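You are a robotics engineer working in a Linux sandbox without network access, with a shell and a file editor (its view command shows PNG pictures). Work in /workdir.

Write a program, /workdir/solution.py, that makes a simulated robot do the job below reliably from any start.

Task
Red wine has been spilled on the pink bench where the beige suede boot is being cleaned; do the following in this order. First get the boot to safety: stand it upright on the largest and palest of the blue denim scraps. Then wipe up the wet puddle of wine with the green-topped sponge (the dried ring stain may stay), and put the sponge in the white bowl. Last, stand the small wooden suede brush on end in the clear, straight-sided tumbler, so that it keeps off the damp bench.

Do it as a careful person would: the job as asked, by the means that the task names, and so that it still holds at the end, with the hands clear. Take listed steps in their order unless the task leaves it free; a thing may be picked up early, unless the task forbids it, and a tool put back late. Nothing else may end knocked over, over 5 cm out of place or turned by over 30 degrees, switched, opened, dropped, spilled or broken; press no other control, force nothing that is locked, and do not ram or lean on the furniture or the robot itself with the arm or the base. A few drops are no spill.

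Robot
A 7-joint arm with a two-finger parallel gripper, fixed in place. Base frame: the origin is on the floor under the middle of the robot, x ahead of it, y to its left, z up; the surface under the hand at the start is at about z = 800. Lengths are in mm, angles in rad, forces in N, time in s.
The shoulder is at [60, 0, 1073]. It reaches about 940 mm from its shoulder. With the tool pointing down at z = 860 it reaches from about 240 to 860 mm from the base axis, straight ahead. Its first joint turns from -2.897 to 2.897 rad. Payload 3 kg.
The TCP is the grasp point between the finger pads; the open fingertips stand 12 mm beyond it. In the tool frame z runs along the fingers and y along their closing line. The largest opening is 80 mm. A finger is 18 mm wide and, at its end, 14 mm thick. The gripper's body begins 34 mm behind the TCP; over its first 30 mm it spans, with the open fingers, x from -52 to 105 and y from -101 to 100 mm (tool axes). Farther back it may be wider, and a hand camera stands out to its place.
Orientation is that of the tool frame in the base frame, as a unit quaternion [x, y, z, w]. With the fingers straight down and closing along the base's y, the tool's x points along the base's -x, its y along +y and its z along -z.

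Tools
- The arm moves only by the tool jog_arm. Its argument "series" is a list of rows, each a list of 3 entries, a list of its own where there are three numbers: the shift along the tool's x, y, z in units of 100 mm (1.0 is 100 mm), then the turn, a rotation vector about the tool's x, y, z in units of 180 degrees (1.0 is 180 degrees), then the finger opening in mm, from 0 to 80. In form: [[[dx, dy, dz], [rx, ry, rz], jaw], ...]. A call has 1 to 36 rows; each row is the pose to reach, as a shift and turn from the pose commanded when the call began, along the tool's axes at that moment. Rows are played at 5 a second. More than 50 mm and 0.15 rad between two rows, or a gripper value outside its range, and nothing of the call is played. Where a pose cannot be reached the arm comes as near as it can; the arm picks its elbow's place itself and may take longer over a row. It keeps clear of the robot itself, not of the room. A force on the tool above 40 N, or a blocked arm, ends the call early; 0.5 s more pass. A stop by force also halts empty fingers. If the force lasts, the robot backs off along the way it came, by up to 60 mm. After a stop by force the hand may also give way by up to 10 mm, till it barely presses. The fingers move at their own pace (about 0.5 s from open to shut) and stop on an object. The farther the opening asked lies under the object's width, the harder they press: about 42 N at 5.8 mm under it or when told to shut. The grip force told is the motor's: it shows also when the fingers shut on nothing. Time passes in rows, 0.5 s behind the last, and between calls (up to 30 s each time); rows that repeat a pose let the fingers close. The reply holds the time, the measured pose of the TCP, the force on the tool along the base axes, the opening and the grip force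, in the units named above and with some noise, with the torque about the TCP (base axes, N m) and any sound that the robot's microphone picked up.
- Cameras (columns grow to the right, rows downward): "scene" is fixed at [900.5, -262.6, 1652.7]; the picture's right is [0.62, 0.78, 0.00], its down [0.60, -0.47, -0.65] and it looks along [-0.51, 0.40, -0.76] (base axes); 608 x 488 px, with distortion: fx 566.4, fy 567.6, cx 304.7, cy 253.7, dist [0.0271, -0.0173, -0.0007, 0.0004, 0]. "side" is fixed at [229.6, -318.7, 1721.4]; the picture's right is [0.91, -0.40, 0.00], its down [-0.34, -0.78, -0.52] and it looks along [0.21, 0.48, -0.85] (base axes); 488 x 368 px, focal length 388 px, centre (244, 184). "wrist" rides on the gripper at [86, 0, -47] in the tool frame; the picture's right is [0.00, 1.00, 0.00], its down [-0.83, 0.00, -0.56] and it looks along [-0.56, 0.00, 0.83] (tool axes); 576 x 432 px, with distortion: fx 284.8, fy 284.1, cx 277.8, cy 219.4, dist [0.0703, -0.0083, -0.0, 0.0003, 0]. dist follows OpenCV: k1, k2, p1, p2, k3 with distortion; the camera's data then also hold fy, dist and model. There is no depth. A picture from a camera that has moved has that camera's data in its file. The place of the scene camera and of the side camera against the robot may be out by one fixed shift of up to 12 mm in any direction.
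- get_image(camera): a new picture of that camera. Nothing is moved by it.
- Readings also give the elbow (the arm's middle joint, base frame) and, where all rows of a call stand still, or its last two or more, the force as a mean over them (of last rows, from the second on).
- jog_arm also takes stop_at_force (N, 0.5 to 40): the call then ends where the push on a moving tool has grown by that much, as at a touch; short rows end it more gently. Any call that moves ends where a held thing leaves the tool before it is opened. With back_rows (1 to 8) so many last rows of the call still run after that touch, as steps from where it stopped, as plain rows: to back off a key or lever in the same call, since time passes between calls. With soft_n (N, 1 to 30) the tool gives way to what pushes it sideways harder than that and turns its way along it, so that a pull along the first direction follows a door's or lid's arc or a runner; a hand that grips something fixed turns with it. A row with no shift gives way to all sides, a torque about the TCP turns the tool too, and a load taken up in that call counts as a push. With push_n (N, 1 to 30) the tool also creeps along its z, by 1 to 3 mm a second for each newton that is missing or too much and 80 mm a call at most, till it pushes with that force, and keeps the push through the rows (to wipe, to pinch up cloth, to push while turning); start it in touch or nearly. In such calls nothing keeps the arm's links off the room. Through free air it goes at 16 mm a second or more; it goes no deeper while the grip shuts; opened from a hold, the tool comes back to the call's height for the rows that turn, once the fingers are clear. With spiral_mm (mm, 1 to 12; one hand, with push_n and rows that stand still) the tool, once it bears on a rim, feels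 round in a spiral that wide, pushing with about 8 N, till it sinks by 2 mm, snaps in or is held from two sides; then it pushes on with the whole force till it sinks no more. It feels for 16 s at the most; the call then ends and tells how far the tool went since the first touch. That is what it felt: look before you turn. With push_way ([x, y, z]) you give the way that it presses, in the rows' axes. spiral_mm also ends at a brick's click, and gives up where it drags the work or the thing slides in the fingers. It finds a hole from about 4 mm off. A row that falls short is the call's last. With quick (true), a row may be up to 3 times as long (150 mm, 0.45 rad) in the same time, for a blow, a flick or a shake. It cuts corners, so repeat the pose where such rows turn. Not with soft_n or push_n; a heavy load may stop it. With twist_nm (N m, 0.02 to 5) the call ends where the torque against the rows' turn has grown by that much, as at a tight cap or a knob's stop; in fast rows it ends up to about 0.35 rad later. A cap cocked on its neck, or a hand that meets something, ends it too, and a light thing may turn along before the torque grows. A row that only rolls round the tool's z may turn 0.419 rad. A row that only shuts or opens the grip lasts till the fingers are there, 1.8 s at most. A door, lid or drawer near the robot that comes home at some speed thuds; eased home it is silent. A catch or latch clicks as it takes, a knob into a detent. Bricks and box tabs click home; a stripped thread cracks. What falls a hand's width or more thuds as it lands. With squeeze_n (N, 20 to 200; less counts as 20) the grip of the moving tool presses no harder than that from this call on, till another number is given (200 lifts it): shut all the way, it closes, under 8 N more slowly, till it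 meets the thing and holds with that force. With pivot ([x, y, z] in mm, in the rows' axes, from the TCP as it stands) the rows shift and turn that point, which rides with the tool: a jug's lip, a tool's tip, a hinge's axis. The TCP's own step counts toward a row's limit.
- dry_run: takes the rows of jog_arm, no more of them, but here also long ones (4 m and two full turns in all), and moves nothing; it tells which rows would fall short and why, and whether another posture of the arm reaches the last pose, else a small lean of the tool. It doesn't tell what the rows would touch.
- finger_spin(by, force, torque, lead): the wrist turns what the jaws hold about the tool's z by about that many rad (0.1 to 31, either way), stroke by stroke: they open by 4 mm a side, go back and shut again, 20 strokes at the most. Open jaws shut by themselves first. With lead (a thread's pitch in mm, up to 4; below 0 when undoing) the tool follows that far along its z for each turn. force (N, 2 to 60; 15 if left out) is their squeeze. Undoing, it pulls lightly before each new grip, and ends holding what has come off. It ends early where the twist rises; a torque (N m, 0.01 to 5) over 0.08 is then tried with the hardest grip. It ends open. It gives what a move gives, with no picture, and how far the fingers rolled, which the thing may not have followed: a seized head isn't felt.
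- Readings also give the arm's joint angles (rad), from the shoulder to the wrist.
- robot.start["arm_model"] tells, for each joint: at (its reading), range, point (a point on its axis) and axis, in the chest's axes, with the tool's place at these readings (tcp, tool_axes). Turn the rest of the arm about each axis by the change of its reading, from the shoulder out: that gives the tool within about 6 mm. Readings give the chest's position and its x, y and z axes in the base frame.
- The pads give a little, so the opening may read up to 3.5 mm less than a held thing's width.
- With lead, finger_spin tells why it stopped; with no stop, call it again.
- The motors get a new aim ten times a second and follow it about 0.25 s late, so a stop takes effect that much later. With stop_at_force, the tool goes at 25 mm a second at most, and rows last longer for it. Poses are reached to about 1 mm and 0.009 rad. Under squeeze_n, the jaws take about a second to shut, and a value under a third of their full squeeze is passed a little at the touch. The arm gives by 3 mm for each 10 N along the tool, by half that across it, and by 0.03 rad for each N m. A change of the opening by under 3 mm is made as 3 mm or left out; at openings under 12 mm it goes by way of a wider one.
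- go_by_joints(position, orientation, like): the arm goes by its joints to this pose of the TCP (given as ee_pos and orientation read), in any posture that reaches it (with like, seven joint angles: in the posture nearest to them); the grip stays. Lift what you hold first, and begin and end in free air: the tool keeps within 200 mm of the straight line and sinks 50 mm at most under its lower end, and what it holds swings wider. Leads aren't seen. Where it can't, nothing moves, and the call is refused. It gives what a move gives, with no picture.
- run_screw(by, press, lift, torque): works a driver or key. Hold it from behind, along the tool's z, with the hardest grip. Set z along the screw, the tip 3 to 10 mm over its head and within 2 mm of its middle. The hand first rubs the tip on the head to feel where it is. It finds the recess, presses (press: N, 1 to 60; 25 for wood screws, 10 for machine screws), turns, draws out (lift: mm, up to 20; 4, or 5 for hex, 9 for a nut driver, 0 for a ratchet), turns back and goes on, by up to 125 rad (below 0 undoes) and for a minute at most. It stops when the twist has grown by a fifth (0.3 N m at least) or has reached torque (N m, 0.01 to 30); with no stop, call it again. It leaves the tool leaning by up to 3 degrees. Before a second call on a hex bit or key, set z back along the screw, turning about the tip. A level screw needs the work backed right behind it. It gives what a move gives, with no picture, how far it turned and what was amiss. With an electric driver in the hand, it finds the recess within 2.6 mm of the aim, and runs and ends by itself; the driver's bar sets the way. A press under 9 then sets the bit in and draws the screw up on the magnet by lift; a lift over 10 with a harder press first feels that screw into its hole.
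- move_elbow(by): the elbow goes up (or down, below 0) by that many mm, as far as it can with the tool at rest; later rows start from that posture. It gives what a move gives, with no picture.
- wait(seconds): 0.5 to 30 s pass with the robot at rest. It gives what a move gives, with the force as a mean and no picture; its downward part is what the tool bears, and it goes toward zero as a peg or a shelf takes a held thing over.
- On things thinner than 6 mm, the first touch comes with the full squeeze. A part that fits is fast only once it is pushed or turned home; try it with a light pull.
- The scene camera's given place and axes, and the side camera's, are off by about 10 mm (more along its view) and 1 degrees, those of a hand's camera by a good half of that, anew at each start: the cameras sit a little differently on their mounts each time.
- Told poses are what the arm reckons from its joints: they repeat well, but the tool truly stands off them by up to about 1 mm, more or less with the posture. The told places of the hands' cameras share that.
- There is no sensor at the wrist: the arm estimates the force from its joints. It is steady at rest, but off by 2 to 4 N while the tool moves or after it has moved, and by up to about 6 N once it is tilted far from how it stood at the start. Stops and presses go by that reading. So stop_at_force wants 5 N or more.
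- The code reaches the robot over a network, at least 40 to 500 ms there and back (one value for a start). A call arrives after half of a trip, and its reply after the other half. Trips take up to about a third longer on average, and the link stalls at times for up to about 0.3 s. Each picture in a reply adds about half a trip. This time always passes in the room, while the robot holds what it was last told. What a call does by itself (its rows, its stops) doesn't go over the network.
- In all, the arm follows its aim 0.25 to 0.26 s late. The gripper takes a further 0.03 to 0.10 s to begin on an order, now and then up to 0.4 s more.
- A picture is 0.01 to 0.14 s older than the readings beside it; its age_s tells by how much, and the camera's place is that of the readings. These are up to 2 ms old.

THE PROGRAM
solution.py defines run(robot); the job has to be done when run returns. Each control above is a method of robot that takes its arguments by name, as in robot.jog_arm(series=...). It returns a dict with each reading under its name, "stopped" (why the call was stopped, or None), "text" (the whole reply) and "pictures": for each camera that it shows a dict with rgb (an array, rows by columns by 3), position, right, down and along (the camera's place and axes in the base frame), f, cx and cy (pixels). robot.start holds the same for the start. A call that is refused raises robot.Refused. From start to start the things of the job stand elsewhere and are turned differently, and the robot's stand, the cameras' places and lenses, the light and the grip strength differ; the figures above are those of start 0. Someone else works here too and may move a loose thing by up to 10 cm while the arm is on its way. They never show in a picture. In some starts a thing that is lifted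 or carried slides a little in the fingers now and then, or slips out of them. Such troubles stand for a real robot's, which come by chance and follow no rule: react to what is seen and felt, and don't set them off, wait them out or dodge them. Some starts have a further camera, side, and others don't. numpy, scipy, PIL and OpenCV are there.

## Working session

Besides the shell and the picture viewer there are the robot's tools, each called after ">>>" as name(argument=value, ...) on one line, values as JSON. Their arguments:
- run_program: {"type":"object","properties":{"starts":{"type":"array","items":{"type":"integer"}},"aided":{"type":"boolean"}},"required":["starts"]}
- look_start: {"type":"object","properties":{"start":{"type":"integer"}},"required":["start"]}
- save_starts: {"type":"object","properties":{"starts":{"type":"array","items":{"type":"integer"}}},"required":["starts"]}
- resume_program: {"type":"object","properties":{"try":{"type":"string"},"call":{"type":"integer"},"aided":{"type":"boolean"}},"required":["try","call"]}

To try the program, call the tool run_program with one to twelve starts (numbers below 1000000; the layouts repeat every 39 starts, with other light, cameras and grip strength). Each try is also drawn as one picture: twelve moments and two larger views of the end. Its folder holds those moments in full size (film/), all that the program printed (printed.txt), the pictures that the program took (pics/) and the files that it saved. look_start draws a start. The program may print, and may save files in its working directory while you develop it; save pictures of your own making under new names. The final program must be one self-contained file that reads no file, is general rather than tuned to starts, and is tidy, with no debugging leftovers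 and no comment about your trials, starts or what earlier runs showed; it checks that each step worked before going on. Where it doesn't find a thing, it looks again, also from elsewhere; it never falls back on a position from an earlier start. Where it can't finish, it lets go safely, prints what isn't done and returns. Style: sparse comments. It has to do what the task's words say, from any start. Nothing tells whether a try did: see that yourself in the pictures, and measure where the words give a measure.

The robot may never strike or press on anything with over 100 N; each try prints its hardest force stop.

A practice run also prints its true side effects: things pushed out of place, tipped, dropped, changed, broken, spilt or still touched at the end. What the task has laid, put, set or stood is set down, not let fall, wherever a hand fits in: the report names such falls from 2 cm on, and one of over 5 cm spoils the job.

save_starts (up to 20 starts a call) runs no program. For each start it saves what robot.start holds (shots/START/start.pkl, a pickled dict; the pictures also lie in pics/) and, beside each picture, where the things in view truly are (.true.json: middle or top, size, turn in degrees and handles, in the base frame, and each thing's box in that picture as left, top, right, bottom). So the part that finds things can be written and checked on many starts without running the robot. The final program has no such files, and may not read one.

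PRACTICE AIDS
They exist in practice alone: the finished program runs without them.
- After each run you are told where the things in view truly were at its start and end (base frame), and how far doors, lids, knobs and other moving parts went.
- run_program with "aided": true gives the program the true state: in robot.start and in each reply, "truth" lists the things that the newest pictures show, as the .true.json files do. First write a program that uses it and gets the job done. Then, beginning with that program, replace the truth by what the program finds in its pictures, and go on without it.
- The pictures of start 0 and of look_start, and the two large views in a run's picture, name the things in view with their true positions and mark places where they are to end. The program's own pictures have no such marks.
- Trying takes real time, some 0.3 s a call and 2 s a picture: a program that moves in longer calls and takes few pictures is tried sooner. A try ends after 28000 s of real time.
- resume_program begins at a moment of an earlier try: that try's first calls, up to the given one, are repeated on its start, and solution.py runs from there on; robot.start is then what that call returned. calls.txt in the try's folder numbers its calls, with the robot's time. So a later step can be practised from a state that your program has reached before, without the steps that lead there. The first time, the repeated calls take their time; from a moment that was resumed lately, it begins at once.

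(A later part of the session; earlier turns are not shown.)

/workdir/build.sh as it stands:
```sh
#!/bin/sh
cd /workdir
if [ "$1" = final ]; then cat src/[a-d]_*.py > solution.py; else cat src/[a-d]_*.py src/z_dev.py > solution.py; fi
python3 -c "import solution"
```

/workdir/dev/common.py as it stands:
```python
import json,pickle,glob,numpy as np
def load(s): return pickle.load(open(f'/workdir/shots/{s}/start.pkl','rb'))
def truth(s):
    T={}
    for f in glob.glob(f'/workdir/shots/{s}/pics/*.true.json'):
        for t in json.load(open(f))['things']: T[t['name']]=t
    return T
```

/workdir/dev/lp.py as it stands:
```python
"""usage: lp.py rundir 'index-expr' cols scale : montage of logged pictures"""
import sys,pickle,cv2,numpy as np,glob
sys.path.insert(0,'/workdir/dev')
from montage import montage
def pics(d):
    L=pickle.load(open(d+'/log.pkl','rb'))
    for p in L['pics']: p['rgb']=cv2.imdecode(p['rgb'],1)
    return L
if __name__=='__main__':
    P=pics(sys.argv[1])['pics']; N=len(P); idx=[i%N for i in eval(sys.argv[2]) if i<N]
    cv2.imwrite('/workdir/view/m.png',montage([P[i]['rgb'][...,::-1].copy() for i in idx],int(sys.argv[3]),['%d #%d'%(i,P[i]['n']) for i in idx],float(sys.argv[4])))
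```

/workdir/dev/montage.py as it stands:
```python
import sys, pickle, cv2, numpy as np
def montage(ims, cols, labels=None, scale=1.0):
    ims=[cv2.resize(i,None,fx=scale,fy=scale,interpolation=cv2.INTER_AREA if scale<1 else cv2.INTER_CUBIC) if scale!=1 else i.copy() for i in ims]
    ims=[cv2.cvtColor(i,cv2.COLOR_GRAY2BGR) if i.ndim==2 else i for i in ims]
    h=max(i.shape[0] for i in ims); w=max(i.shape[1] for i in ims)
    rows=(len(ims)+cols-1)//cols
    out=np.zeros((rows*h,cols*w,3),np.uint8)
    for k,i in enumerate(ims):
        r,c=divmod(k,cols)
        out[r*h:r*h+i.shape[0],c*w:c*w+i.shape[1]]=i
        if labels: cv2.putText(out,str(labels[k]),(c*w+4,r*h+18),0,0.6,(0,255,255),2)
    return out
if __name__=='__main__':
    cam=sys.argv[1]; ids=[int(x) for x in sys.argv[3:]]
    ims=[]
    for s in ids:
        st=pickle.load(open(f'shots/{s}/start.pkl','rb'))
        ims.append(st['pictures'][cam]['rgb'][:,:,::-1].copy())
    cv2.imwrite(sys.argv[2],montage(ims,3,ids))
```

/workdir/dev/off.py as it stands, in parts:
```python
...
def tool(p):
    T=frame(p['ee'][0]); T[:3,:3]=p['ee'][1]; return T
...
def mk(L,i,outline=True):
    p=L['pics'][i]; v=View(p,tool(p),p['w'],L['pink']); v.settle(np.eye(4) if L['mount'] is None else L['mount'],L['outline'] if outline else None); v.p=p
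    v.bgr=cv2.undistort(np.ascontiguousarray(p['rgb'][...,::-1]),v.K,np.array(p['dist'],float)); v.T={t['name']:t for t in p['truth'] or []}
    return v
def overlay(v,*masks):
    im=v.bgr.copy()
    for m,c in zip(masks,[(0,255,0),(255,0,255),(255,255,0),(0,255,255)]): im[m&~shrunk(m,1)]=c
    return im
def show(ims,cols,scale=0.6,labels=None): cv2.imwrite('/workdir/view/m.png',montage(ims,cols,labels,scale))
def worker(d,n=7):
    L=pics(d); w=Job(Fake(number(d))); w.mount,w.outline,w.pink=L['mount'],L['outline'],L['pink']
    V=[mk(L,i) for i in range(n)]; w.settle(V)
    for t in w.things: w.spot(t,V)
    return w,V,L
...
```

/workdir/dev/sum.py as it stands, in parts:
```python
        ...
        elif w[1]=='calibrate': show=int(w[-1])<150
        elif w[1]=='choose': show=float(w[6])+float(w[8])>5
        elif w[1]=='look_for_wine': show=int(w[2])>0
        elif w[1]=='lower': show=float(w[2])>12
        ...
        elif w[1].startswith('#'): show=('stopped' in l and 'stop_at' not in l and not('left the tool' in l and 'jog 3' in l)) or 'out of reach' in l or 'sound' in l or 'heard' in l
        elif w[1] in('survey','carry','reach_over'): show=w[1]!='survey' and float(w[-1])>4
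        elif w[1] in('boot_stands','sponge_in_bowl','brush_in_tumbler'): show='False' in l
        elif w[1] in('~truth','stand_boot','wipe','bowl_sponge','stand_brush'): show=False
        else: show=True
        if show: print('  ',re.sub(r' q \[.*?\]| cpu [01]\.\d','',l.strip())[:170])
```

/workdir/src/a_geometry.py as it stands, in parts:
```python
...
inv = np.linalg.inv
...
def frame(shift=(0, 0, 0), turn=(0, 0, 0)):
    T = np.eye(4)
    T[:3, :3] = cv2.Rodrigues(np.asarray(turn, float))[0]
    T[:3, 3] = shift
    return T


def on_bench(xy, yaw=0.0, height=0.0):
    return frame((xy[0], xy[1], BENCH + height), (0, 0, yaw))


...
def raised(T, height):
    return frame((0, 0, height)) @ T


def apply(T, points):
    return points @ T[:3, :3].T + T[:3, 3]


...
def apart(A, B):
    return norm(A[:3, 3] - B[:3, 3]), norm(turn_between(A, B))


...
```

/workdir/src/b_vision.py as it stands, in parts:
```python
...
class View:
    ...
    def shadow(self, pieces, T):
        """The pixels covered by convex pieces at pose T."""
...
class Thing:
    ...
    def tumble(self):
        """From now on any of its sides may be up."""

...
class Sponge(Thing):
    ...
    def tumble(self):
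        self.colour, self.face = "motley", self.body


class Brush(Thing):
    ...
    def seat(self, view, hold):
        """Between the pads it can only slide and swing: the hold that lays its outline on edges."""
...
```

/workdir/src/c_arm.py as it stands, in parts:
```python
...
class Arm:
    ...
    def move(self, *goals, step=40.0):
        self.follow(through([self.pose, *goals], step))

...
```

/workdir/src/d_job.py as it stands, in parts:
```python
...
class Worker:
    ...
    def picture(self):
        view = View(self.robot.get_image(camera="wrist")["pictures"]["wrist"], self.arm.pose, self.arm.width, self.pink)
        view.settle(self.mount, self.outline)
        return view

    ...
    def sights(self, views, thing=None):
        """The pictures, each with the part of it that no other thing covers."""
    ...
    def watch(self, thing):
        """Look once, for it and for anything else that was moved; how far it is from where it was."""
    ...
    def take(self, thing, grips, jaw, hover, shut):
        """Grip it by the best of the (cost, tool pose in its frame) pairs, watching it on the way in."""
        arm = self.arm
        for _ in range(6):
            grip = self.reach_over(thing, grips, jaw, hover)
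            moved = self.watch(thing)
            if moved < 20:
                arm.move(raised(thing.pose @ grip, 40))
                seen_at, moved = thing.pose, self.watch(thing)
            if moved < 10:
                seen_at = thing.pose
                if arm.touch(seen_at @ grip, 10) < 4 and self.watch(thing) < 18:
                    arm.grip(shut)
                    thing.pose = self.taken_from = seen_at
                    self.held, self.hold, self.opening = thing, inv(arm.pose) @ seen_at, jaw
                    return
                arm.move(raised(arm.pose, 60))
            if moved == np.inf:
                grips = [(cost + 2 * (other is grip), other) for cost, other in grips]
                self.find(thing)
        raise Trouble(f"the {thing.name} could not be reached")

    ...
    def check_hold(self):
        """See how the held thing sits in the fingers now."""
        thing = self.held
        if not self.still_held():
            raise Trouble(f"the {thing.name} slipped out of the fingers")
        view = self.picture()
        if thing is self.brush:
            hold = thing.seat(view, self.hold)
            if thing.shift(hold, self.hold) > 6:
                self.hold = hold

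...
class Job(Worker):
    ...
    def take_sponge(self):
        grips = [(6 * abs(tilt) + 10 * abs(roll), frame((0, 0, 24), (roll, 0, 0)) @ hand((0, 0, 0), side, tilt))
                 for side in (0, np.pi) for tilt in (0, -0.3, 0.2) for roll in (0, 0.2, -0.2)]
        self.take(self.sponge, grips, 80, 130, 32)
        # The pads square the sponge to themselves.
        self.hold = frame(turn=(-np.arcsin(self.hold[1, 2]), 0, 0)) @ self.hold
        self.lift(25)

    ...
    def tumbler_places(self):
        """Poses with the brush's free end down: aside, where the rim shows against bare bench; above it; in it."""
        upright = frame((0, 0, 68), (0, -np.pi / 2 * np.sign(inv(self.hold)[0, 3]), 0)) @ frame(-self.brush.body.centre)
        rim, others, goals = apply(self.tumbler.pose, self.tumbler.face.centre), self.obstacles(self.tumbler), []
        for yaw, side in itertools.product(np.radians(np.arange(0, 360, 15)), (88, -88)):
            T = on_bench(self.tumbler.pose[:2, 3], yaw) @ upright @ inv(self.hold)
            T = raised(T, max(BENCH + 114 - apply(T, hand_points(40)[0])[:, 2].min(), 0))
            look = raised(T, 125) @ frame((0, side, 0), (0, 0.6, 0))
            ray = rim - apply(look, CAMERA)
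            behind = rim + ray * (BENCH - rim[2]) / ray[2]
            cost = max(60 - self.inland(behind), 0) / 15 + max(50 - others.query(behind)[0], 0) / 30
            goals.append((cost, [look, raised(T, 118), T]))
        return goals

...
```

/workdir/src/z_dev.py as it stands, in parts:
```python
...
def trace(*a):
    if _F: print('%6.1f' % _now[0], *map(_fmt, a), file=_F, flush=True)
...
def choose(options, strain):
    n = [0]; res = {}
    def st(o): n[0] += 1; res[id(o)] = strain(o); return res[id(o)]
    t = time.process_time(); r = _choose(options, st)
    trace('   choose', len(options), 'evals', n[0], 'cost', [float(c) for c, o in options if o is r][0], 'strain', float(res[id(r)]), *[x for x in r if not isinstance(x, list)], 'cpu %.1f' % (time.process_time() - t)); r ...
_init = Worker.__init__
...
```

```bash
cd /workdir && grep "" runs/016_start87/trace.txt | awk '$1>59 && $1<175' | grep "sponge\|pic\|!!" | grep -v "watch\|reach_over" | cut -c1-110 | paste - - | head -24; cat > dev/t2.py <<'E'
exec(open('/workdir/dev/off.py').read())
ims=[];lab=[]
def at(L,t): return [i for i,p in enumerate(L['pics']) if abs(p['t']-t)<0.15][-1]
for d,ts,name in (('runs/016_start87',[70.1,73.7,82.0,91.4],'sponge'),('runs/016_start79',[54.4,56.1],'sponge'),('runs/016_start82',[122.6,143.4],'tumbler')):
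    w,V,L=worker(d); th=getattr(w,name)
    for t in ts:
        try: i=at(L,t)
        except IndexError: i=at(L,56.1)-1
        v=mk(L,i); w.held=w.brush if name=='tumbler' else None; w.hold=v.p['hold']
        b=v.T.get('suede boot') or [x for p in L['pics'][:i] for x in p['truth'] if x['name']=='suede boot'][-1]
        w.boot.pose=on_bench(b['centre'],np.radians(b['yaw']))
        (_,seen),=w.sights([v],th)
        ims.append(overlay(v,seen,v.shadow(th.face.pieces,th.pose),v.colours['green'])); lab.append('%s %d'%(d[-3:],i))
show(ims,4,0.66,lab)
E
python3 dev/t2.py
```

```text
  59.9   #35 pic 13 wrist	  64.3   #38 pic 14 wrist
  64.3 spot sponge True <705.4 -172.7 800.0 0.0 0.0 129.6> err [-2.6  1.3] yaw  m 0.97 cpu 0.0	  66.5   #40 pic 15 wrist
  66.5 spot sponge True <705.5 -169.8 800.0 0.0 0.0 130.3> err [-2.5  4.2] yaw  m 0.99 cpu 0.0	  70.1   #42 pic 16 wrist
  70.1 spot sponge True <715.7 -151.6 800.0 0.0 0.0 131.6> err [ 7.7 22.4] yaw  m 0.77 cpu 0.0	  73.7   #45 pic 17 wrist
  73.7 spot sponge True <706.0 -171.8 800.0 0.0 0.0 128.9> err [-2.   2.2] yaw  m 0.95 cpu 0.0	  76.0   #47 pic 18 wrist
  76.0 spot sponge True <706.6 -171.5 800.0 0.0 0.0 129.3> err [-1.4  2.5] yaw  m 0.97 cpu 0.0	  78.2   #49 pic 19 wrist
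  78.2 spot sponge True <705.7 -169.5 800.0 0.0 0.0 129.9> err [-2.3  4.5] yaw  m 0.99 cpu 0.0	  82.0   #51 pic 20 wrist
  82.0 spot sponge False <705.7 -169.5 800.0 0.0 0.0 129.9> err [-2.3  4.5] yaw  m 0.23 cpu 0.0	  85.3   #54 pic 21 wrist
  85.3 spot sponge True <706.3 -171.7 800.0 0.0 0.0 129.3> err [-1.7  2.3] yaw  m 0.98 cpu 0.0	  87.5   #56 pic 22 wrist
  87.5 spot sponge True <705.2 -170.1 800.0 0.0 0.0 130.6> err [-2.8  3.9] yaw  m 1.00 cpu 0.0	  91.4   #58 pic 23 wrist
  91.4 spot sponge False <705.2 -170.1 800.0 0.0 0.0 130.6> err [-2.8  3.9] yaw  m 0.24 cpu 0.0	  94.8   #61 pic 24 wrist
  94.8 spot sponge True <706.7 -171.6 800.0 0.0 0.0 129.8> err [-1.3  2.4] yaw  m 0.97 cpu 0.0	  97.1   #63 pic 25 wrist
  97.1 spot sponge True <705.4 -169.9 800.0 0.0 0.0 130.2> err [-2.6  4.1] yaw  m 1.00 cpu 0.0	 100.9   #65 pic 26 wrist
 100.9 spot sponge False <705.4 -169.9 800.0 0.0 0.0 130.2> err [-2.6  4.1] yaw  m 0.15 cpu 0.0	 104.3   #68 pic 27 wrist
 104.3 spot sponge True <705.3 -172.4 800.0 0.0 0.0 129.6> err [-2.7  1.6] yaw  m 0.97 cpu 0.0	 106.7   #70 pic 28 wrist
 106.7 spot sponge True <705.7 -169.9 800.0 0.0 0.0 130.1> err [-2.3  4.1] yaw  m 0.99 cpu 0.0	 110.4   #72 pic 29 wrist
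 110.4 spot sponge False <705.7 -169.9 800.0 0.0 0.0 130.1> err [-2.3  4.1] yaw  m 0.21 cpu 0.0	 112.4 !! wipe Trouble the sponge could not be reached
 120.2   #78 pic 30 wrist	 123.0   #80 pic 31 wrist
 125.8   #82 pic 32 wrist	 125.8 spot sponge True <705.8 -174.1 800.0 0.0 0.0 129.3> err [-2.2 -0.1] yaw  m 1.00 cpu 0.0
 131.0   #85 pic 33 wrist	 131.0 spot sponge True <705.4 -172.3 800.0 0.0 0.0 129.9> err [-2.6  1.7] yaw  m 0.97 cpu 0.0
 133.4   #87 pic 34 wrist	 133.4 spot sponge True <705.5 -169.7 800.0 0.0 0.0 130.3> err [-2.5  4.3] yaw  m 1.00 cpu 0.0
 137.1   #89 pic 35 wrist	 137.1 spot sponge True <697.9 -167.8 800.0 0.0 0.0 130.5> err [-10.1   6.2] yaw  m 0.91 cpu 0.0
 141.2       ~truth sponge [707.0, -175.0, 817.0] -> [706.0, -175.0, 839.0] yaw None tilt None	 141.2   #92 pic 36 wrist
 141.2 check_hold sponge off [ 3. -4. -2.] tilt None w 35.00 <5.2 0.4 23.9 -179.0 -4.4 17.6> cpu 0.1	 153.1       ~truth sponge [707.0, -175.0, 839.0] -> [462.0, -123.0, 839.0] yaw None tilt None
```

View /workdir/view/m.png

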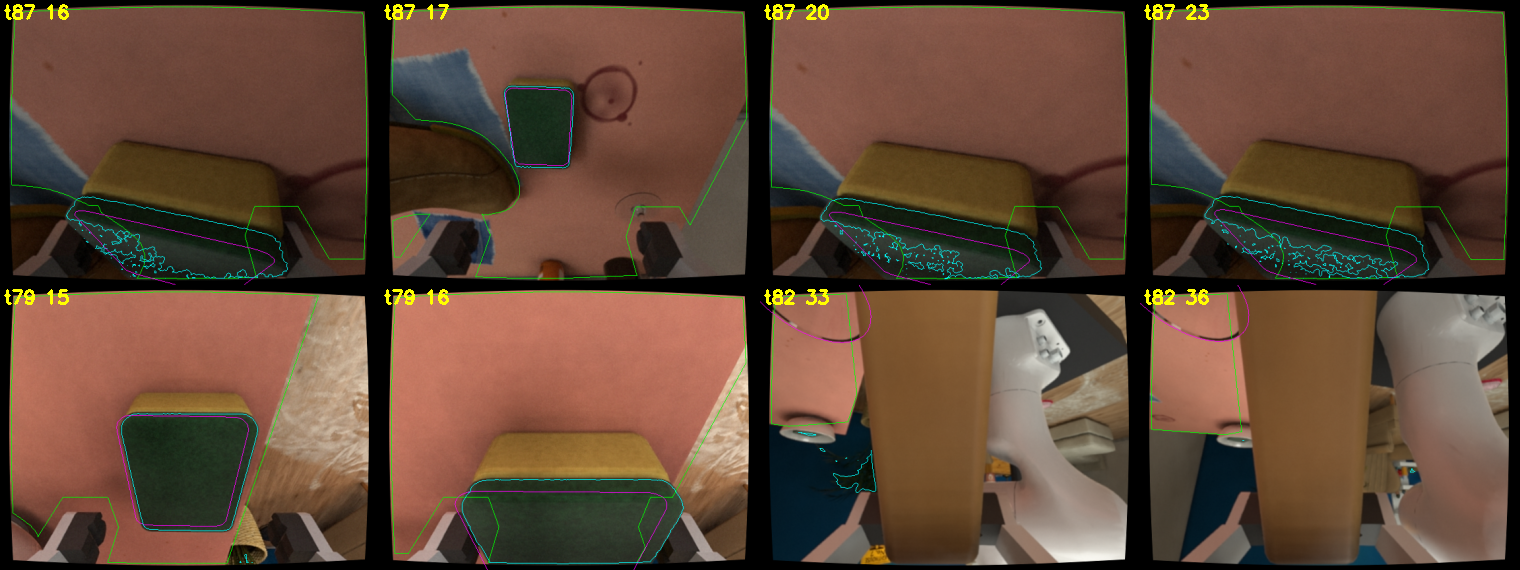

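```bash
cd /workdir && python3 - <<'E'
p='src/d_job.py'; s=open(p).read()
def rep(a,b):
    global s
    assert s.count(a)==1,a
    s=s.replace(a,b)
rep('''                seen_at, moved = thing.pose, self.watch(thing)
            if moved < 10:
''','''                moved = self.watch(thing)
            if moved < 10:
''')
rep('''                arm.move(raised(arm.pose, 60))
            if moved == np.inf:
''','''                arm.move(raised(arm.pose, 60))
                moved = np.inf
            if moved == np.inf:
''')
rep('''            look = raised(T, 125) @ frame((0, side, 0), (0, 0.6, 0))
''','''            look = raised(T, 125) @ frame((0, side, 0), (0, np.arccos(-T[2, 2]) - 0.25, 0))
''')
rep('''        view = self.picture()
        if thing is self.brush:
            hold = thing.seat(view, self.hold)
''','''        if thing is self.brush:
            hold = thing.seat(self.picture(), self.hold)
''')
rep('''        self.take(self.sponge, grips, 80, 130, 32)
''','''        self.take(self.sponge, grips, 80, 130, 32)
''')
open(p,'w').write(s)
p='src/z_dev.py'; s=open(p).read()
rep("trace('   choose', len(options)","trace('   choose', len(options)")
open(p,'w').write(s)
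E
./build.sh; sed -i 's/show=float(w\[6\])+float(w\[8\])>5/show=float(w[6])+float(w[8])>14/; s/float(w\[-1\])>4/float(w[-1])>10/; s/show=int(w\[2\])>0/show=int(w[2])>7/; s/^        else: show=True/        elif w[1]=="let_go" or (w[1]=="!!" and w[2]=="carry"): show=False\n        else: show=True/' dev/sum.py
```

```text
(no output)
```

>>> run_program(starts=[88,89,90,91,93,94,95,96,97,98,99,100], aided=true)

```text
start 88: the program ran to its end; ended at 199 s after 124 calls; force stops 0; side effects: none; picture: runs/017_start88/film.png
truly, at the start (base frame, mm): suede boot middle [791.0, 187.0, 894.0], turned 45.0 degrees; pale denim scrap middle [664.0, 456.0, 801.0], its own corners [[664.0, 333.0, 801.0], [781.0, 479.0, 802.0], [668.0, 574.0, 801.0], [550.0, 428.0, 801.0]], 100% lying open; sponge middle [545.0, 329.0, 816.0]; white bowl middle [376.0, 484.0, 831.0], turned 120.0 degrees; suede brush middle [802.0, -178.0, 816.0], turned -58.0 degrees; tumbler middle [624.0, -10.0, 855.0], turned 25.0 degrees
truly, at the end (base frame, mm): suede boot middle [665.0, 457.0, 895.0], turned -175.0 degrees; pale denim scrap middle [664.0, 456.0, 801.0], its own corners [[664.0, 333.0, 801.0], [781.0, 479.0, 802.0], [667.0, 574.0, 801.0], [550.0, 428.0, 801.0]], 100% lying open; sponge middle [377.0, 483.0, 833.0]; white bowl middle [376.0, 484.0, 831.0], turned 120.0 degrees; suede brush middle [626.0, -4.0, 869.0], turned -105.0 degrees; tumbler middle [624.0, -10.0, 855.0], turned 25.0 degrees; wine glass middle [587.0, 742.0, 902.0], turned 45.0 degrees
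truly, parts that move: shoe care drawer slides from 0 (shut) to 340 (open) mm: 0 at the start, 0 to 0 on the way, 0 at the end; small spray bottle trigger turns from 0 (shut) to 20 (open) degrees: -0 at the start, -0 to -0 on the way, -0 at the end

start 89: the program ran to its end; ended at 252 s after 141 calls; force stops 0; side effects: none; picture: runs/017_start89/film.png
truly, at the start (base frame, mm): suede boot middle [571.0, -88.0, 894.0], turned -58.0 degrees; pale denim scrap middle [642.0, 253.0, 801.0], its own corners [[555.0, 166.0, 801.0], [741.0, 186.0, 802.0], [728.0, 334.0, 801.0], [542.0, 314.0, 801.0]], 100% lying open; sponge middle [304.0, 264.0, 816.0]; white bowl middle [439.0, 458.0, 831.0], turned 62.0 degrees; suede brush middle [353.0, -159.0, 816.0], turned 157.0 degrees; tumbler middle [330.0, -45.0, 855.0], turned 139.0 degrees
truly, at the end (base frame, mm): suede boot middle [641.0, 255.0, 895.0], turned -38.0 degrees; pale denim scrap middle [642.0, 253.0, 801.0], its own corners [[555.0, 167.0, 801.0], [741.0, 186.0, 802.0], [728.0, 334.0, 801.0], [542.0, 314.0, 801.0]], 100% lying open; sponge middle [437.0, 458.0, 833.0]; white bowl middle [439.0, 458.0, 831.0], turned 62.0 degrees; suede brush middle [328.0, -40.0, 869.0], turned -45.0 degrees; tumbler middle [330.0, -45.0, 855.0], turned 139.0 degrees; wine glass middle [790.0, 510.0, 902.0], turned 0.0 degrees
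truly, parts that move: small spray bottle trigger turns from 0 (shut) to 20 (open) degrees: -0 at the start, -0 to -0 on the way, -0 at the end

start 90: the program ran to its end; ended at 169 s after 97 calls; force stops 0; side effects: none; picture: runs/017_start90/film.png
truly, at the start (base frame, mm): suede boot middle [731.0, -3.0, 894.0], turned 52.0 degrees; pale denim scrap middle [692.0, 303.0, 801.0], its own corners [[605.0, 216.0, 801.0], [791.0, 236.0, 802.0], [778.0, 384.0, 801.0], [592.0, 364.0, 801.0]], 100% lying open; sponge middle [343.0, 194.0, 816.0]; white bowl middle [398.0, 569.0, 831.0], turned 117.0 degrees; suede brush middle [496.0, 28.0, 816.0], turned 131.0 degrees; tumbler middle [421.0, -186.0, 855.0], turned -159.0 degrees
truly, at the end (base frame, mm): suede boot middle [691.0, 301.0, 895.0], turned 51.0 degrees; pale denim scrap middle [693.0, 303.0, 801.0], its own corners [[606.0, 216.0, 801.0], [792.0, 236.0, 802.0], [778.0, 384.0, 801.0], [592.0, 364.0, 801.0]], 100% lying open; sponge middle [397.0, 570.0, 833.0]; white bowl middle [398.0, 569.0, 831.0], turned 117.0 degrees; suede brush middle [419.0, -185.0, 869.0], turned -104.0 degrees; tumbler middle [421.0, -186.0, 855.0], turned -159.0 degrees
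truly, parts that move: small spray bottle trigger turns from 0 (shut) to 20 (open) degrees: -0 at the start, -0 to -0 on the way, -0 at the end; shoe care drawer slides from 0 (shut) to 340 (open) mm: 0 at the start, 0 to 0 on the way, 0 at the end

start 91: the program ran to its end; ended at 166 s after 97 calls; force stops 0; side effects: none; picture: runs/017_start91/film.png
truly, at the start (base frame, mm): suede boot middle [580.0, 347.0, 894.0], turned 4.0 degrees; pale denim scrap middle [311.0, 598.0, 801.0], its own corners [[311.0, 475.0, 801.0], [428.0, 620.0, 802.0], [314.0, 715.0, 801.0], [197.0, 570.0, 801.0]], 100% lying open; sponge middle [79.0, 375.0, 816.0]; white bowl middle [53.0, 588.0, 831.0], turned -52.0 degrees; suede brush middle [556.0, 37.0, 816.0], turned -75.0 degrees; tumbler middle [333.0, 71.0, 855.0], turned -102.0 degrees
truly, at the end (base frame, mm): suede boot middle [309.0, 600.0, 895.0], turned 7.0 degrees; pale denim scrap middle [311.0, 598.0, 801.0], its own corners [[311.0, 475.0, 801.0], [428.0, 620.0, 802.0], [315.0, 715.0, 801.0], [197.0, 570.0, 801.0]], 100% lying open; sponge middle [53.0, 589.0, 833.0]; white bowl middle [53.0, 588.0, 831.0], turned -52.0 degrees; suede brush middle [327.0, 74.0, 869.0], turned 167.0 degrees; tumbler middle [333.0, 71.0, 855.0], turned -102.0 degrees; wine glass middle [234.0, 884.0, 902.0], turned 45.0 degrees; small spray bottle trigger middle [417.0, 841.0, 980.0], turned to -0.0 degrees (shut 0.0, open 20.0)
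truly, parts that move: small spray bottle trigger turns from 0 (shut) to 20 (open) degrees: -0 at the start, -0 to -0 on the way, -0 at the end

start 93: the program ran to its end; ended at 163 s after 97 calls; force stops 0; side effects: none; picture: runs/017_start93/film.png
truly, at the start (base frame, mm): suede boot middle [501.0, 348.0, 894.0], turned 79.0 degrees; pale denim scrap middle [311.0, 668.0, 801.0], its own corners [[311.0, 546.0, 801.0], [428.0, 691.0, 802.0], [314.0, 786.0, 801.0], [196.0, 641.0, 801.0]], 100% lying open; sponge middle [178.0, 552.0, 816.0]; white bowl middle [111.0, 762.0, 831.0], turned -151.0 degrees; suede brush middle [279.0, 225.0, 816.0], turned -4.0 degrees; tumbler middle [553.0, 139.0, 855.0], turned -41.0 degrees
truly, at the end (base frame, mm): suede boot middle [310.0, 671.0, 895.0], turned -85.0 degrees; pale denim scrap middle [310.0, 668.0, 801.0], its own corners [[309.0, 546.0, 801.0], [427.0, 691.0, 802.0], [314.0, 786.0, 801.0], [196.0, 641.0, 801.0]], 100% lying open; sponge middle [111.0, 762.0, 833.0]; white bowl middle [111.0, 762.0, 831.0], turned -151.0 degrees; suede brush middle [555.0, 145.0, 869.0], turned 43.0 degrees; tumbler middle [553.0, 139.0, 855.0], turned -41.0 degrees; wine glass middle [233.0, 955.0, 902.0], turned 45.0 degrees; shoe care drawer middle [203.0, 533.0, 673.0], slid to 0.0 (shut 0.0, open 340.0)
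truly, parts that move: shoe care drawer slides from 0 (shut) to 340 (open) mm: 0 at the start, 0 to 0 on the way, 0 at the end; small spray bottle trigger turns from 0 (shut) to 20 (open) degrees: -0 at the start, -0 to -0 on the way, -0 at the end; craft drawer slides from 0 (shut) to 340 (open) mm: 0 at the start, 0 to 0 on the way, 0 at the end

start 94: the program ran to its end; ended at 168 s after 96 calls; force stops 0; side effects: none; picture: runs/017_start94/film.png
truly, at the start (base frame, mm): suede boot middle [565.0, 381.0, 894.0], turned -174.0 degrees; pale denim scrap middle [275.0, 633.0, 801.0], its own corners [[275.0, 510.0, 801.0], [392.0, 655.0, 802.0], [279.0, 750.0, 801.0], [161.0, 605.0, 801.0]], 100% lying open; sponge middle [74.0, 408.0, 816.0]; white bowl middle [2.0, 651.0, 831.0], turned -134.0 degrees; suede brush middle [434.0, 261.0, 816.0], turned 120.0 degrees; tumbler middle [421.0, 16.0, 855.0], turned -115.0 degrees
truly, at the end (base frame, mm): suede boot middle [274.0, 634.0, 895.0], turned -172.0 degrees; pale denim scrap middle [275.0, 633.0, 801.0], its own corners [[275.0, 510.0, 801.0], [393.0, 655.0, 802.0], [279.0, 750.0, 801.0], [161.0, 605.0, 801.0]], 100% lying open; sponge middle [2.0, 652.0, 833.0]; white bowl middle [2.0, 651.0, 831.0], turned -134.0 degrees; suede brush middle [423.0, 22.0, 869.0], turned 90.0 degrees; tumbler middle [421.0, 16.0, 855.0], turned -115.0 degrees; wine glass middle [198.0, 919.0, 902.0], turned 45.0 degrees
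truly, parts that move: small spray bottle trigger turns from 0 (shut) to 20 (open) degrees: -0 at the start, -0 to -0 on the way, -0 at the end

start 95: the program ran to its end; ended at 163 s after 97 calls; force stops 0; side effects: none; picture: runs/017_start95/film.png
truly, at the start (base frame, mm): suede boot middle [563.0, 370.0, 894.0], turned 42.0 degrees; pale denim scrap middle [311.0, 668.0, 801.0], its own corners [[311.0, 546.0, 801.0], [428.0, 691.0, 802.0], [314.0, 786.0, 801.0], [197.0, 641.0, 801.0]], 100% lying open; sponge middle [150.0, 518.0, 816.0]; white bowl middle [144.0, 820.0, 831.0], turned 94.0 degrees; suede brush middle [494.0, 37.0, 816.0], turned 110.0 degrees; tumbler middle [533.0, 170.0, 855.0], turned 133.0 degrees
truly, at the end (base frame, mm): suede boot middle [310.0, 668.0, 895.0], turned 7.0 degrees; pale denim scrap middle [311.0, 669.0, 801.0], its own corners [[311.0, 546.0, 801.0], [428.0, 691.0, 802.0], [314.0, 786.0, 801.0], [197.0, 641.0, 801.0]], 100% lying open; sponge middle [144.0, 823.0, 834.0]; white bowl middle [144.0, 820.0, 831.0], turned 94.0 degrees; suede brush middle [533.0, 168.0, 869.0], turned -136.0 degrees; tumbler middle [533.0, 170.0, 855.0], turned 133.0 degrees; wine glass middle [234.0, 955.0, 902.0], turned 45.0 degrees
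truly, parts that move: small spray bottle trigger turns from 0 (shut) to 20 (open) degrees: -0 at the start, -0 to -0 on the way, -0 at the end

start 96: the program ran to its end; ended at 174 s after 98 calls; force stops 0; side effects: none; picture: runs/017_start96/film.png
truly, at the start (base frame, mm): suede boot middle [519.0, 474.0, 894.0], turned 128.0 degrees; pale denim scrap middle [311.0, 739.0, 801.0], its own corners [[311.0, 616.0, 801.0], [428.0, 762.0, 802.0], [314.0, 857.0, 801.0], [196.0, 711.0, 801.0]], 100% lying open; sponge middle [224.0, 592.0, 816.0]; white bowl middle [38.0, 785.0, 831.0], turned -177.0 degrees; suede brush middle [572.0, 129.0, 816.0], turned -88.0 degrees; tumbler middle [346.0, 240.0, 855.0], turned 55.0 degrees
truly, at the end (base frame, mm): suede boot middle [312.0, 740.0, 895.0], turned 169.0 degrees; pale denim scrap middle [311.0, 739.0, 801.0], its own corners [[312.0, 617.0, 801.0], [428.0, 762.0, 802.0], [314.0, 857.0, 801.0], [197.0, 711.0, 801.0]], 100% lying open; sponge middle [38.0, 786.0, 833.0]; white bowl middle [38.0, 785.0, 831.0], turned -177.0 degrees; suede brush middle [343.0, 239.0, 869.0], turned -179.0 degrees; tumbler middle [346.0, 240.0, 855.0], turned 55.0 degrees
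truly, parts that move: shoe care drawer slides from 0 (shut) to 340 (open) mm: 0 at the start, 0 to 0 on the way, 0 at the end; small spray bottle trigger turns from 0 (shut) to 20 (open) degrees: -0 at the start, -0 to -0 on the way, -0 at the end

start 97: the program ran to its end; ended at 237 s after 120 calls; force stops 0; side effects: none; picture: runs/017_start97/film.png
truly, at the start (base frame, mm): suede boot middle [691.0, -53.0, 894.0], turned -166.0 degrees; pale denim scrap middle [692.0, 253.0, 801.0], its own corners [[605.0, 166.0, 801.0], [791.0, 186.0, 802.0], [778.0, 334.0, 801.0], [592.0, 314.0, 801.0]], 100% lying open; sponge middle [560.0, 107.0, 816.0]; white bowl middle [446.0, 490.0, 831.0], turned -69.0 degrees; suede brush middle [436.0, -351.0, 816.0], turned -172.0 degrees; tumbler middle [336.0, -43.0, 855.0], turned 37.0 degrees
truly, at the end (base frame, mm): suede boot middle [691.0, 252.0, 895.0], turned -42.0 degrees; pale denim scrap middle [693.0, 253.0, 801.0], its own corners [[606.0, 167.0, 801.0], [791.0, 186.0, 802.0], [779.0, 334.0, 801.0], [593.0, 315.0, 801.0]], 100% lying open; sponge middle [446.0, 490.0, 833.0]; white bowl middle [446.0, 490.0, 831.0], turned -69.0 degrees; suede brush middle [334.0, -43.0, 869.0], turned -45.0 degrees; tumbler middle [336.0, -43.0, 855.0], turned 37.0 degrees; wine glass middle [840.0, 510.0, 902.0], turned 0.0 degrees
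truly, parts that move: small spray bottle trigger turns from 0 (shut) to 20 (open) degrees: -0 at the start, -0 to -0 on the way, -0 at the end; shoe care drawer slides from 0 (shut) to 340 (open) mm: 0 at the start, 0 to 0 on the way, 0 at the end; craft drawer slides from 0 (shut) to 340 (open) mm: 0 at the start, 0 to 0 on the way, 0 at the end

start 98: the program ran to its end; ended at 186 s after 99 calls; force stops 0; side effects: none; picture: runs/017_start98/film.png
truly, at the start (base frame, mm): suede boot middle [570.0, -43.0, 894.0], turned -98.0 degrees; pale denim scrap middle [642.0, 253.0, 801.0], its own corners [[555.0, 166.0, 801.0], [741.0, 186.0, 802.0], [728.0, 334.0, 801.0], [542.0, 314.0, 801.0]], 100% lying open; sponge middle [459.0, 267.0, 816.0]; white bowl middle [381.0, 479.0, 831.0], turned -78.0 degrees; suede brush middle [309.0, -173.0, 816.0], turned 175.0 degrees; tumbler middle [317.0, -84.0, 855.0], turned -12.0 degrees
truly, at the end (base frame, mm): suede boot middle [640.0, 252.0, 895.0], turned -131.0 degrees; pale denim scrap middle [642.0, 253.0, 801.0], its own corners [[555.0, 166.0, 801.0], [741.0, 186.0, 802.0], [728.0, 334.0, 801.0], [542.0, 314.0, 801.0]], 100% lying open; sponge middle [381.0, 479.0, 833.0]; white bowl middle [381.0, 479.0, 831.0], turned -78.0 degrees; suede brush middle [311.0, -82.0, 869.0], turned -45.0 degrees; tumbler middle [317.0, -84.0, 855.0], turned -12.0 degrees
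truly, parts that move: small spray bottle trigger turns from 0 (shut) to 20 (open) degrees: -0 at the start, -0 to -0 on the way, -0 at the end

start 99: the program ran to its end; ended at 258 s after 147 calls; force stops 0; side effects: none; picture: runs/017_start99/film.png
truly, at the start (base frame, mm): suede boot middle [610.0, 497.0, 894.0], turned 118.0 degrees; pale denim scrap middle [381.0, 668.0, 801.0], its own corners [[381.0, 546.0, 801.0], [499.0, 691.0, 802.0], [385.0, 786.0, 801.0], [267.0, 641.0, 801.0]], 100% lying open; sponge middle [204.0, 572.0, 816.0]; white bowl middle [11.0, 636.0, 831.0], turned -155.0 degrees; suede brush middle [617.0, 60.0, 816.0], turned 105.0 degrees; tumbler middle [458.0, 110.0, 855.0], turned 61.0 degrees
truly, at the end (base frame, mm): suede boot middle [382.0, 662.0, 895.0], turned 96.0 degrees; pale denim scrap middle [382.0, 672.0, 801.0], its own corners [[382.0, 549.0, 801.0], [499.0, 695.0, 802.0], [385.0, 790.0, 801.0], [268.0, 644.0, 801.0]], 100% lying open; sponge middle [12.0, 636.0, 833.0]; white bowl middle [11.0, 636.0, 831.0], turned -155.0 degrees; suede brush middle [459.0, 104.0, 869.0], turned 87.0 degrees; tumbler middle [458.0, 110.0, 855.0], turned 61.0 degrees
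truly, parts that move: small spray bottle trigger turns from 0 (shut) to 20 (open) degrees: -0 at the start, -0 to -0 on the way, -0 at the end; shoe care drawer slides from 0 (shut) to 340 (open) mm: 0 at the start, 0 to 0 on the way, 0 at the end

start 100: the program ran to its end; ended at 159 s after 97 calls; force stops 0; side effects: none; picture: runs/017_start100/film.png
truly, at the start (base frame, mm): suede boot middle [597.0, 55.0, 894.0], turned -157.0 degrees; pale denim scrap middle [642.0, 253.0, 801.0], its own corners [[555.0, 166.0, 801.0], [741.0, 186.0, 802.0], [728.0, 334.0, 801.0], [542.0, 314.0, 801.0]], 100% lying open; sponge middle [322.0, 261.0, 816.0]; white bowl middle [439.0, 481.0, 831.0], turned -14.0 degrees; suede brush middle [336.0, -296.0, 816.0], turned -18.0 degrees; tumbler middle [389.0, -149.0, 855.0], turned -138.0 degrees
truly, at the end (base frame, mm): suede boot middle [642.0, 254.0, 895.0], turned -133.0 degrees; pale denim scrap middle [642.0, 253.0, 801.0], its own corners [[555.0, 166.0, 801.0], [741.0, 186.0, 802.0], [728.0, 333.0, 801.0], [542.0, 314.0, 801.0]], 100% lying open; sponge middle [440.0, 481.0, 833.0]; white bowl middle [439.0, 481.0, 831.0], turned -14.0 degrees; suede brush middle [391.0, -149.0, 869.0], turned 58.0 degrees; tumbler middle [389.0, -149.0, 855.0], turned -138.0 degrees; wine glass middle [790.0, 510.0, 902.0], turned 0.0 degrees
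truly, parts that move: small spray bottle trigger turns from 0 (shut) to 20 (open) degrees: -0 at the start, -0 to -0 on the way, -0 at the end; shoe care drawer slides from 0 (shut) to 340 (open) mm: 0 at the start, 0 to 0 on the way, 0 at the end
```

```bash
cd /workdir && python3 dev/sum.py 017 | awk '/^==/{n=0} n++<14'
```

```text
== 017_start88 layout 10  198.3 
   33.3 !! check_hold Trouble the boot slipped out of the fingers
   33.3 !! stand_boot Trouble the boot slipped out of the fingers
   51.6 boot_stands False
   142.6 watch brush 58.33
   144.4 watch brush 37.49
== 017_start89 layout 11  251.6 
   36.7   #24 jog 13 [ 584    5 1012] h36 t4 F [-1.2, -1.0, 0.6] w 0.00 23.40 stopped in row 4: the held thing left the tool; the commanded pose is  stopped in row 4=the hel
   36.7 !! stand_boot Trouble stopped in row 4: the held thing left the tool; the commanded pose is now the measured one
   55.2 boot_stands False
   70.6   #46 jog 12 [ 600   92 1012] h40 t4 F [-0.5, -1.5, 1.2] w 0.00 24.00 stopped in row 6: the held thing left the tool; the commanded pose is  stopped in row 6=the hel
   70.6 !! stand_boot Trouble stopped in row 6: the held thing left the tool; the commanded pose is now the measured one
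   89.1 boot_stands False
== 017_start90 layout 12  168.3 
   50.9 spot pale denim scrap True <693.5 293.9 800.0 0.0 0.0 3.2> err [ 0.5 -9.1] yaw  m 0.92
   162.1 spot pale denim scrap True <693.9 294.3 800.0 0.0 0.0 3.7> err [ 0.9 -8.7] yaw  m 0.93
== 017_start91 layout 13  165.7 
== 017_start93 layout 15  162.8 
== 017_start94 layout 16  167.7 
== 017_start95 layout 17  162.3 
== 017_start96 layout 18  174.0 
== 017_start97 layout 19  236.4 
   40.9 !! stand_boot Trouble stopped in row 3: the held thing left the tool; the commanded pose is now the measured one
   61.2 boot_stands False
== 017_start98 layout 20  185.7 
== 017_start99 layout 21  257.5 
   39.9   #24 jog 11 [ 534  548 1013] h-159 t4 F [1.4, 0.7, -0.4] w 0.00 20.90 stopped in row 5: the held thing left the tool; the commanded pose is  stopped in row 5=the he
   39.9 !! stand_boot Trouble stopped in row 5: the held thing left the tool; the commanded pose is now the measured one
   61.6 boot_stands False
   82.1 lower 18.72
   169.7 !! stand_brush Trouble stopped in row 13: the held thing left the tool; the commanded pose is now the measured one
   188.1 brush_in_tumbler False
   202.0 check_hold brush off [-1.  1. 10.] tilt 180 w 35.10
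   213.2 check_hold brush off [ 1. -7. 10.] tilt 124 w 35.10
   216.4 check_hold brush off [ 1. -7. 10.] tilt 124 w 35.10
   220.7 check_hold brush off [  1. -12.   2.] tilt 85 w 35.10
== 017_start100 layout 22  158.4 
```

```bash
cd /workdir && grep "" runs/017_start99/trace.txt | awk '$1>190 && $1<236' | grep -v "pic\|choose\|watch\|reach\|carry" | cut -c1-135 | tail -22; cat > dev/t2.py <<'E'
exec(open('/workdir/dev/off.py').read())
ims=[];lab=[]
for d,t0 in (('runs/017_start99',190),('runs/015_start34',240)):
    L=pics(d); b=Brush(); b.tumble(33.0)
    I=[i for i,p in enumerate(L['pics']) if p['t']>t0 and p['held']=='brush']
    print(d,I)
    h0=L['pics'][I[0]]['hold']
    for i in (I[0],I[1],I[3],I[4]):
        v=mk(L,i); h=b.seat(v,h0); t=v.T.get('suede brush')
        print(i,v.p['w'],'true',t and apply(inv(v.tool),np.array(t['centre'])),'h0',apply(h0,b.body.centre),'seat',apply(h,b.body.centre),np.degrees(apart(h,h0)[1]))
        ims.append(overlay(v,v.shadow(b.body.pieces,v.tool@h0),v.shadow(b.body.pieces,v.tool@h))); lab.append('%s %d'%(d[-3:],i))
show(ims,4,0.66,lab)
E
python3 dev/t2.py
```

```text
 213.2       ~truth suede brush [553.0, 66.0, 979.0] -> [547.0, 81.0, 995.0] yaw -89.00 tilt 124
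 213.2 check_hold brush off [ 1. -7. 10.] tilt 124 w 35.10 <8.4 -0.3 83.6 -171.1 0.3 -55.7> cpu 0.6
 213.2 spot tumbler True <457.5 110.5 800.0 0.0 0.0 0.0> err [-0.5  0.5] yaw  m 1.88 cpu 0.0
 216.4   #123 jog 3 [ 545   65 1054] h90 t14 F [0.8, 0.1, -1.2] w 35.10 29.20 q [-0.  -0.2  0.1  2.3  0.3  1.  -1.7] 
 216.4       ~truth suede brush [547.0, 81.0, 995.0] -> [546.0, 58.0, 991.0] yaw -89.00 tilt 124
 216.4 check_hold brush off [ 1. -7. 10.] tilt 124 w 35.10 <8.4 -0.3 83.6 -171.1 0.3 -55.7> cpu 0.5
 216.4 spot tumbler True <457.5 110.5 800.0 0.0 0.0 0.0> err [-0.5  0.5] yaw  m 2.01 cpu 0.0
 220.7   #126 jog 10 [ 457   64 1047] h89 t53 F [2.6, 0.8, -1.9] w 35.10 29.40 q [-0.  -0.3 -0.2  2.6  0.9  1.3 -2.2] 
 220.7       ~truth suede brush [546.0, 58.0, 991.0] -> [458.0, 98.0, 993.0] yaw 90.00 tilt 85
 220.7 check_hold brush off [  1. -12.   2.] tilt 85 w 35.10 <8.4 -0.3 83.6 -171.1 0.3 -55.7> cpu 0.5
 222.9   #128 jog 2 [ 458   64 1033] h89 t53 F [2.6, -0.1, -1.2] w 35.10 28.60 q [-0.  -0.3 -0.2  2.6  0.9  1.3 -2.3] 
 222.9       ~truth suede brush [458.0, 98.0, 993.0] -> [458.0, 98.0, 979.0] yaw 90.00 tilt 85
 226.5   #129 jog 14 stop_at_force=7 [457  65 980] h90 t53 F [2.6, 0.0, -1.2] w 35.10 28.90 q [-0.  -0.1 -0.2  2.6  1.   1.2 -2.4] 
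 226.5       ~truth suede brush [458.0, 98.0, 979.0] -> [458.0, 99.0, 926.0] yaw 85.00 tilt 85
 230.4   #131 jog 13 stop_at_force=6 [458  64 928] h90 t53 F [2.7, 0.6, -1.8] w 35.10 28.40 q [ 0.  -0.  -0.2  2.6  1.1  1.1 -2.5] 
 230.4       ~truth suede brush [458.0, 99.0, 926.0] -> [458.0, 101.0, 876.0] yaw 87.00 tilt 81
 230.4 lower 0.51 cpu 0.0
 232.0   #132 jog 3 [458  64 928] h90 t53 F [2.7, -0.1, -1.2] w 56.10 0.20 q [ 0.  -0.  -0.2  2.6  1.1  1.1 -2.5] 
 232.0       ~truth suede brush [458.0, 101.0, 876.0] -> [459.0, 104.0, 869.0] yaw 87.00 tilt 86
 233.7   #133 jog 4 [458  48 981] h90 t53 F [3.3, -0.4, -1.7] w 56.10 0.00 q [-0.  -0.1 -0.2  2.6  1.   1.2 -2.4] 
 233.7 stand_brush cpu 3.7
 234.7   #134 jog 1 [ 458   49 1009] h90 t53 F [2.5, -0.3, -1.9] w 56.10 0.10 q [-0.  -0.2 -0.2  2.6  0.9  1.2 -2.3] 
runs/017_start99 [39, 40, 41, 42, 43, 44, 45]
39 35.1 true [24.3  0.1 58.4] h0 [36.6 -0.3 32.2] seat [18.9  0.4 64.9] 25.78310078088705
40 35.1 true [22.4 -1.3 58.5] h0 [36.6 -0.3 32.2] seat [18.9  0.4 64.9] 25.78310078088705
42 35.1 true [22.1 -0.9 59.2] h0 [36.6 -0.3 32.2] seat [18.9  0.4 64.9] 25.78310078088705
43 35.1 true [22.1 -0.9 59.2] h0 [36.6 -0.3 32.2] seat [18.9  0.4 64.9] 25.78310078088705
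runs/015_start34 [58, 59, 60, 61, 62]
58 33.1 true [37.3  0.1 32.4] h0 [37.4 -0.4 32.5] seat [58.4  0.3 49.6] 1.7188733853924694
59 33.1 true [36.9  0.  32.8] h0 [37.4 -0.4 32.5] seat [37.4  0.3 32.5] 0.0
61 33.1 true [37.6 -0.7 32.2] h0 [37.4 -0.4 32.5] seat [39.4  0.3 32.5] 0.0
62 33.1 true [37.6 -0.5 32.4] h0 [37.4 -0.4 32.5] seat [37.4  0.3 32.5] 0.0
```

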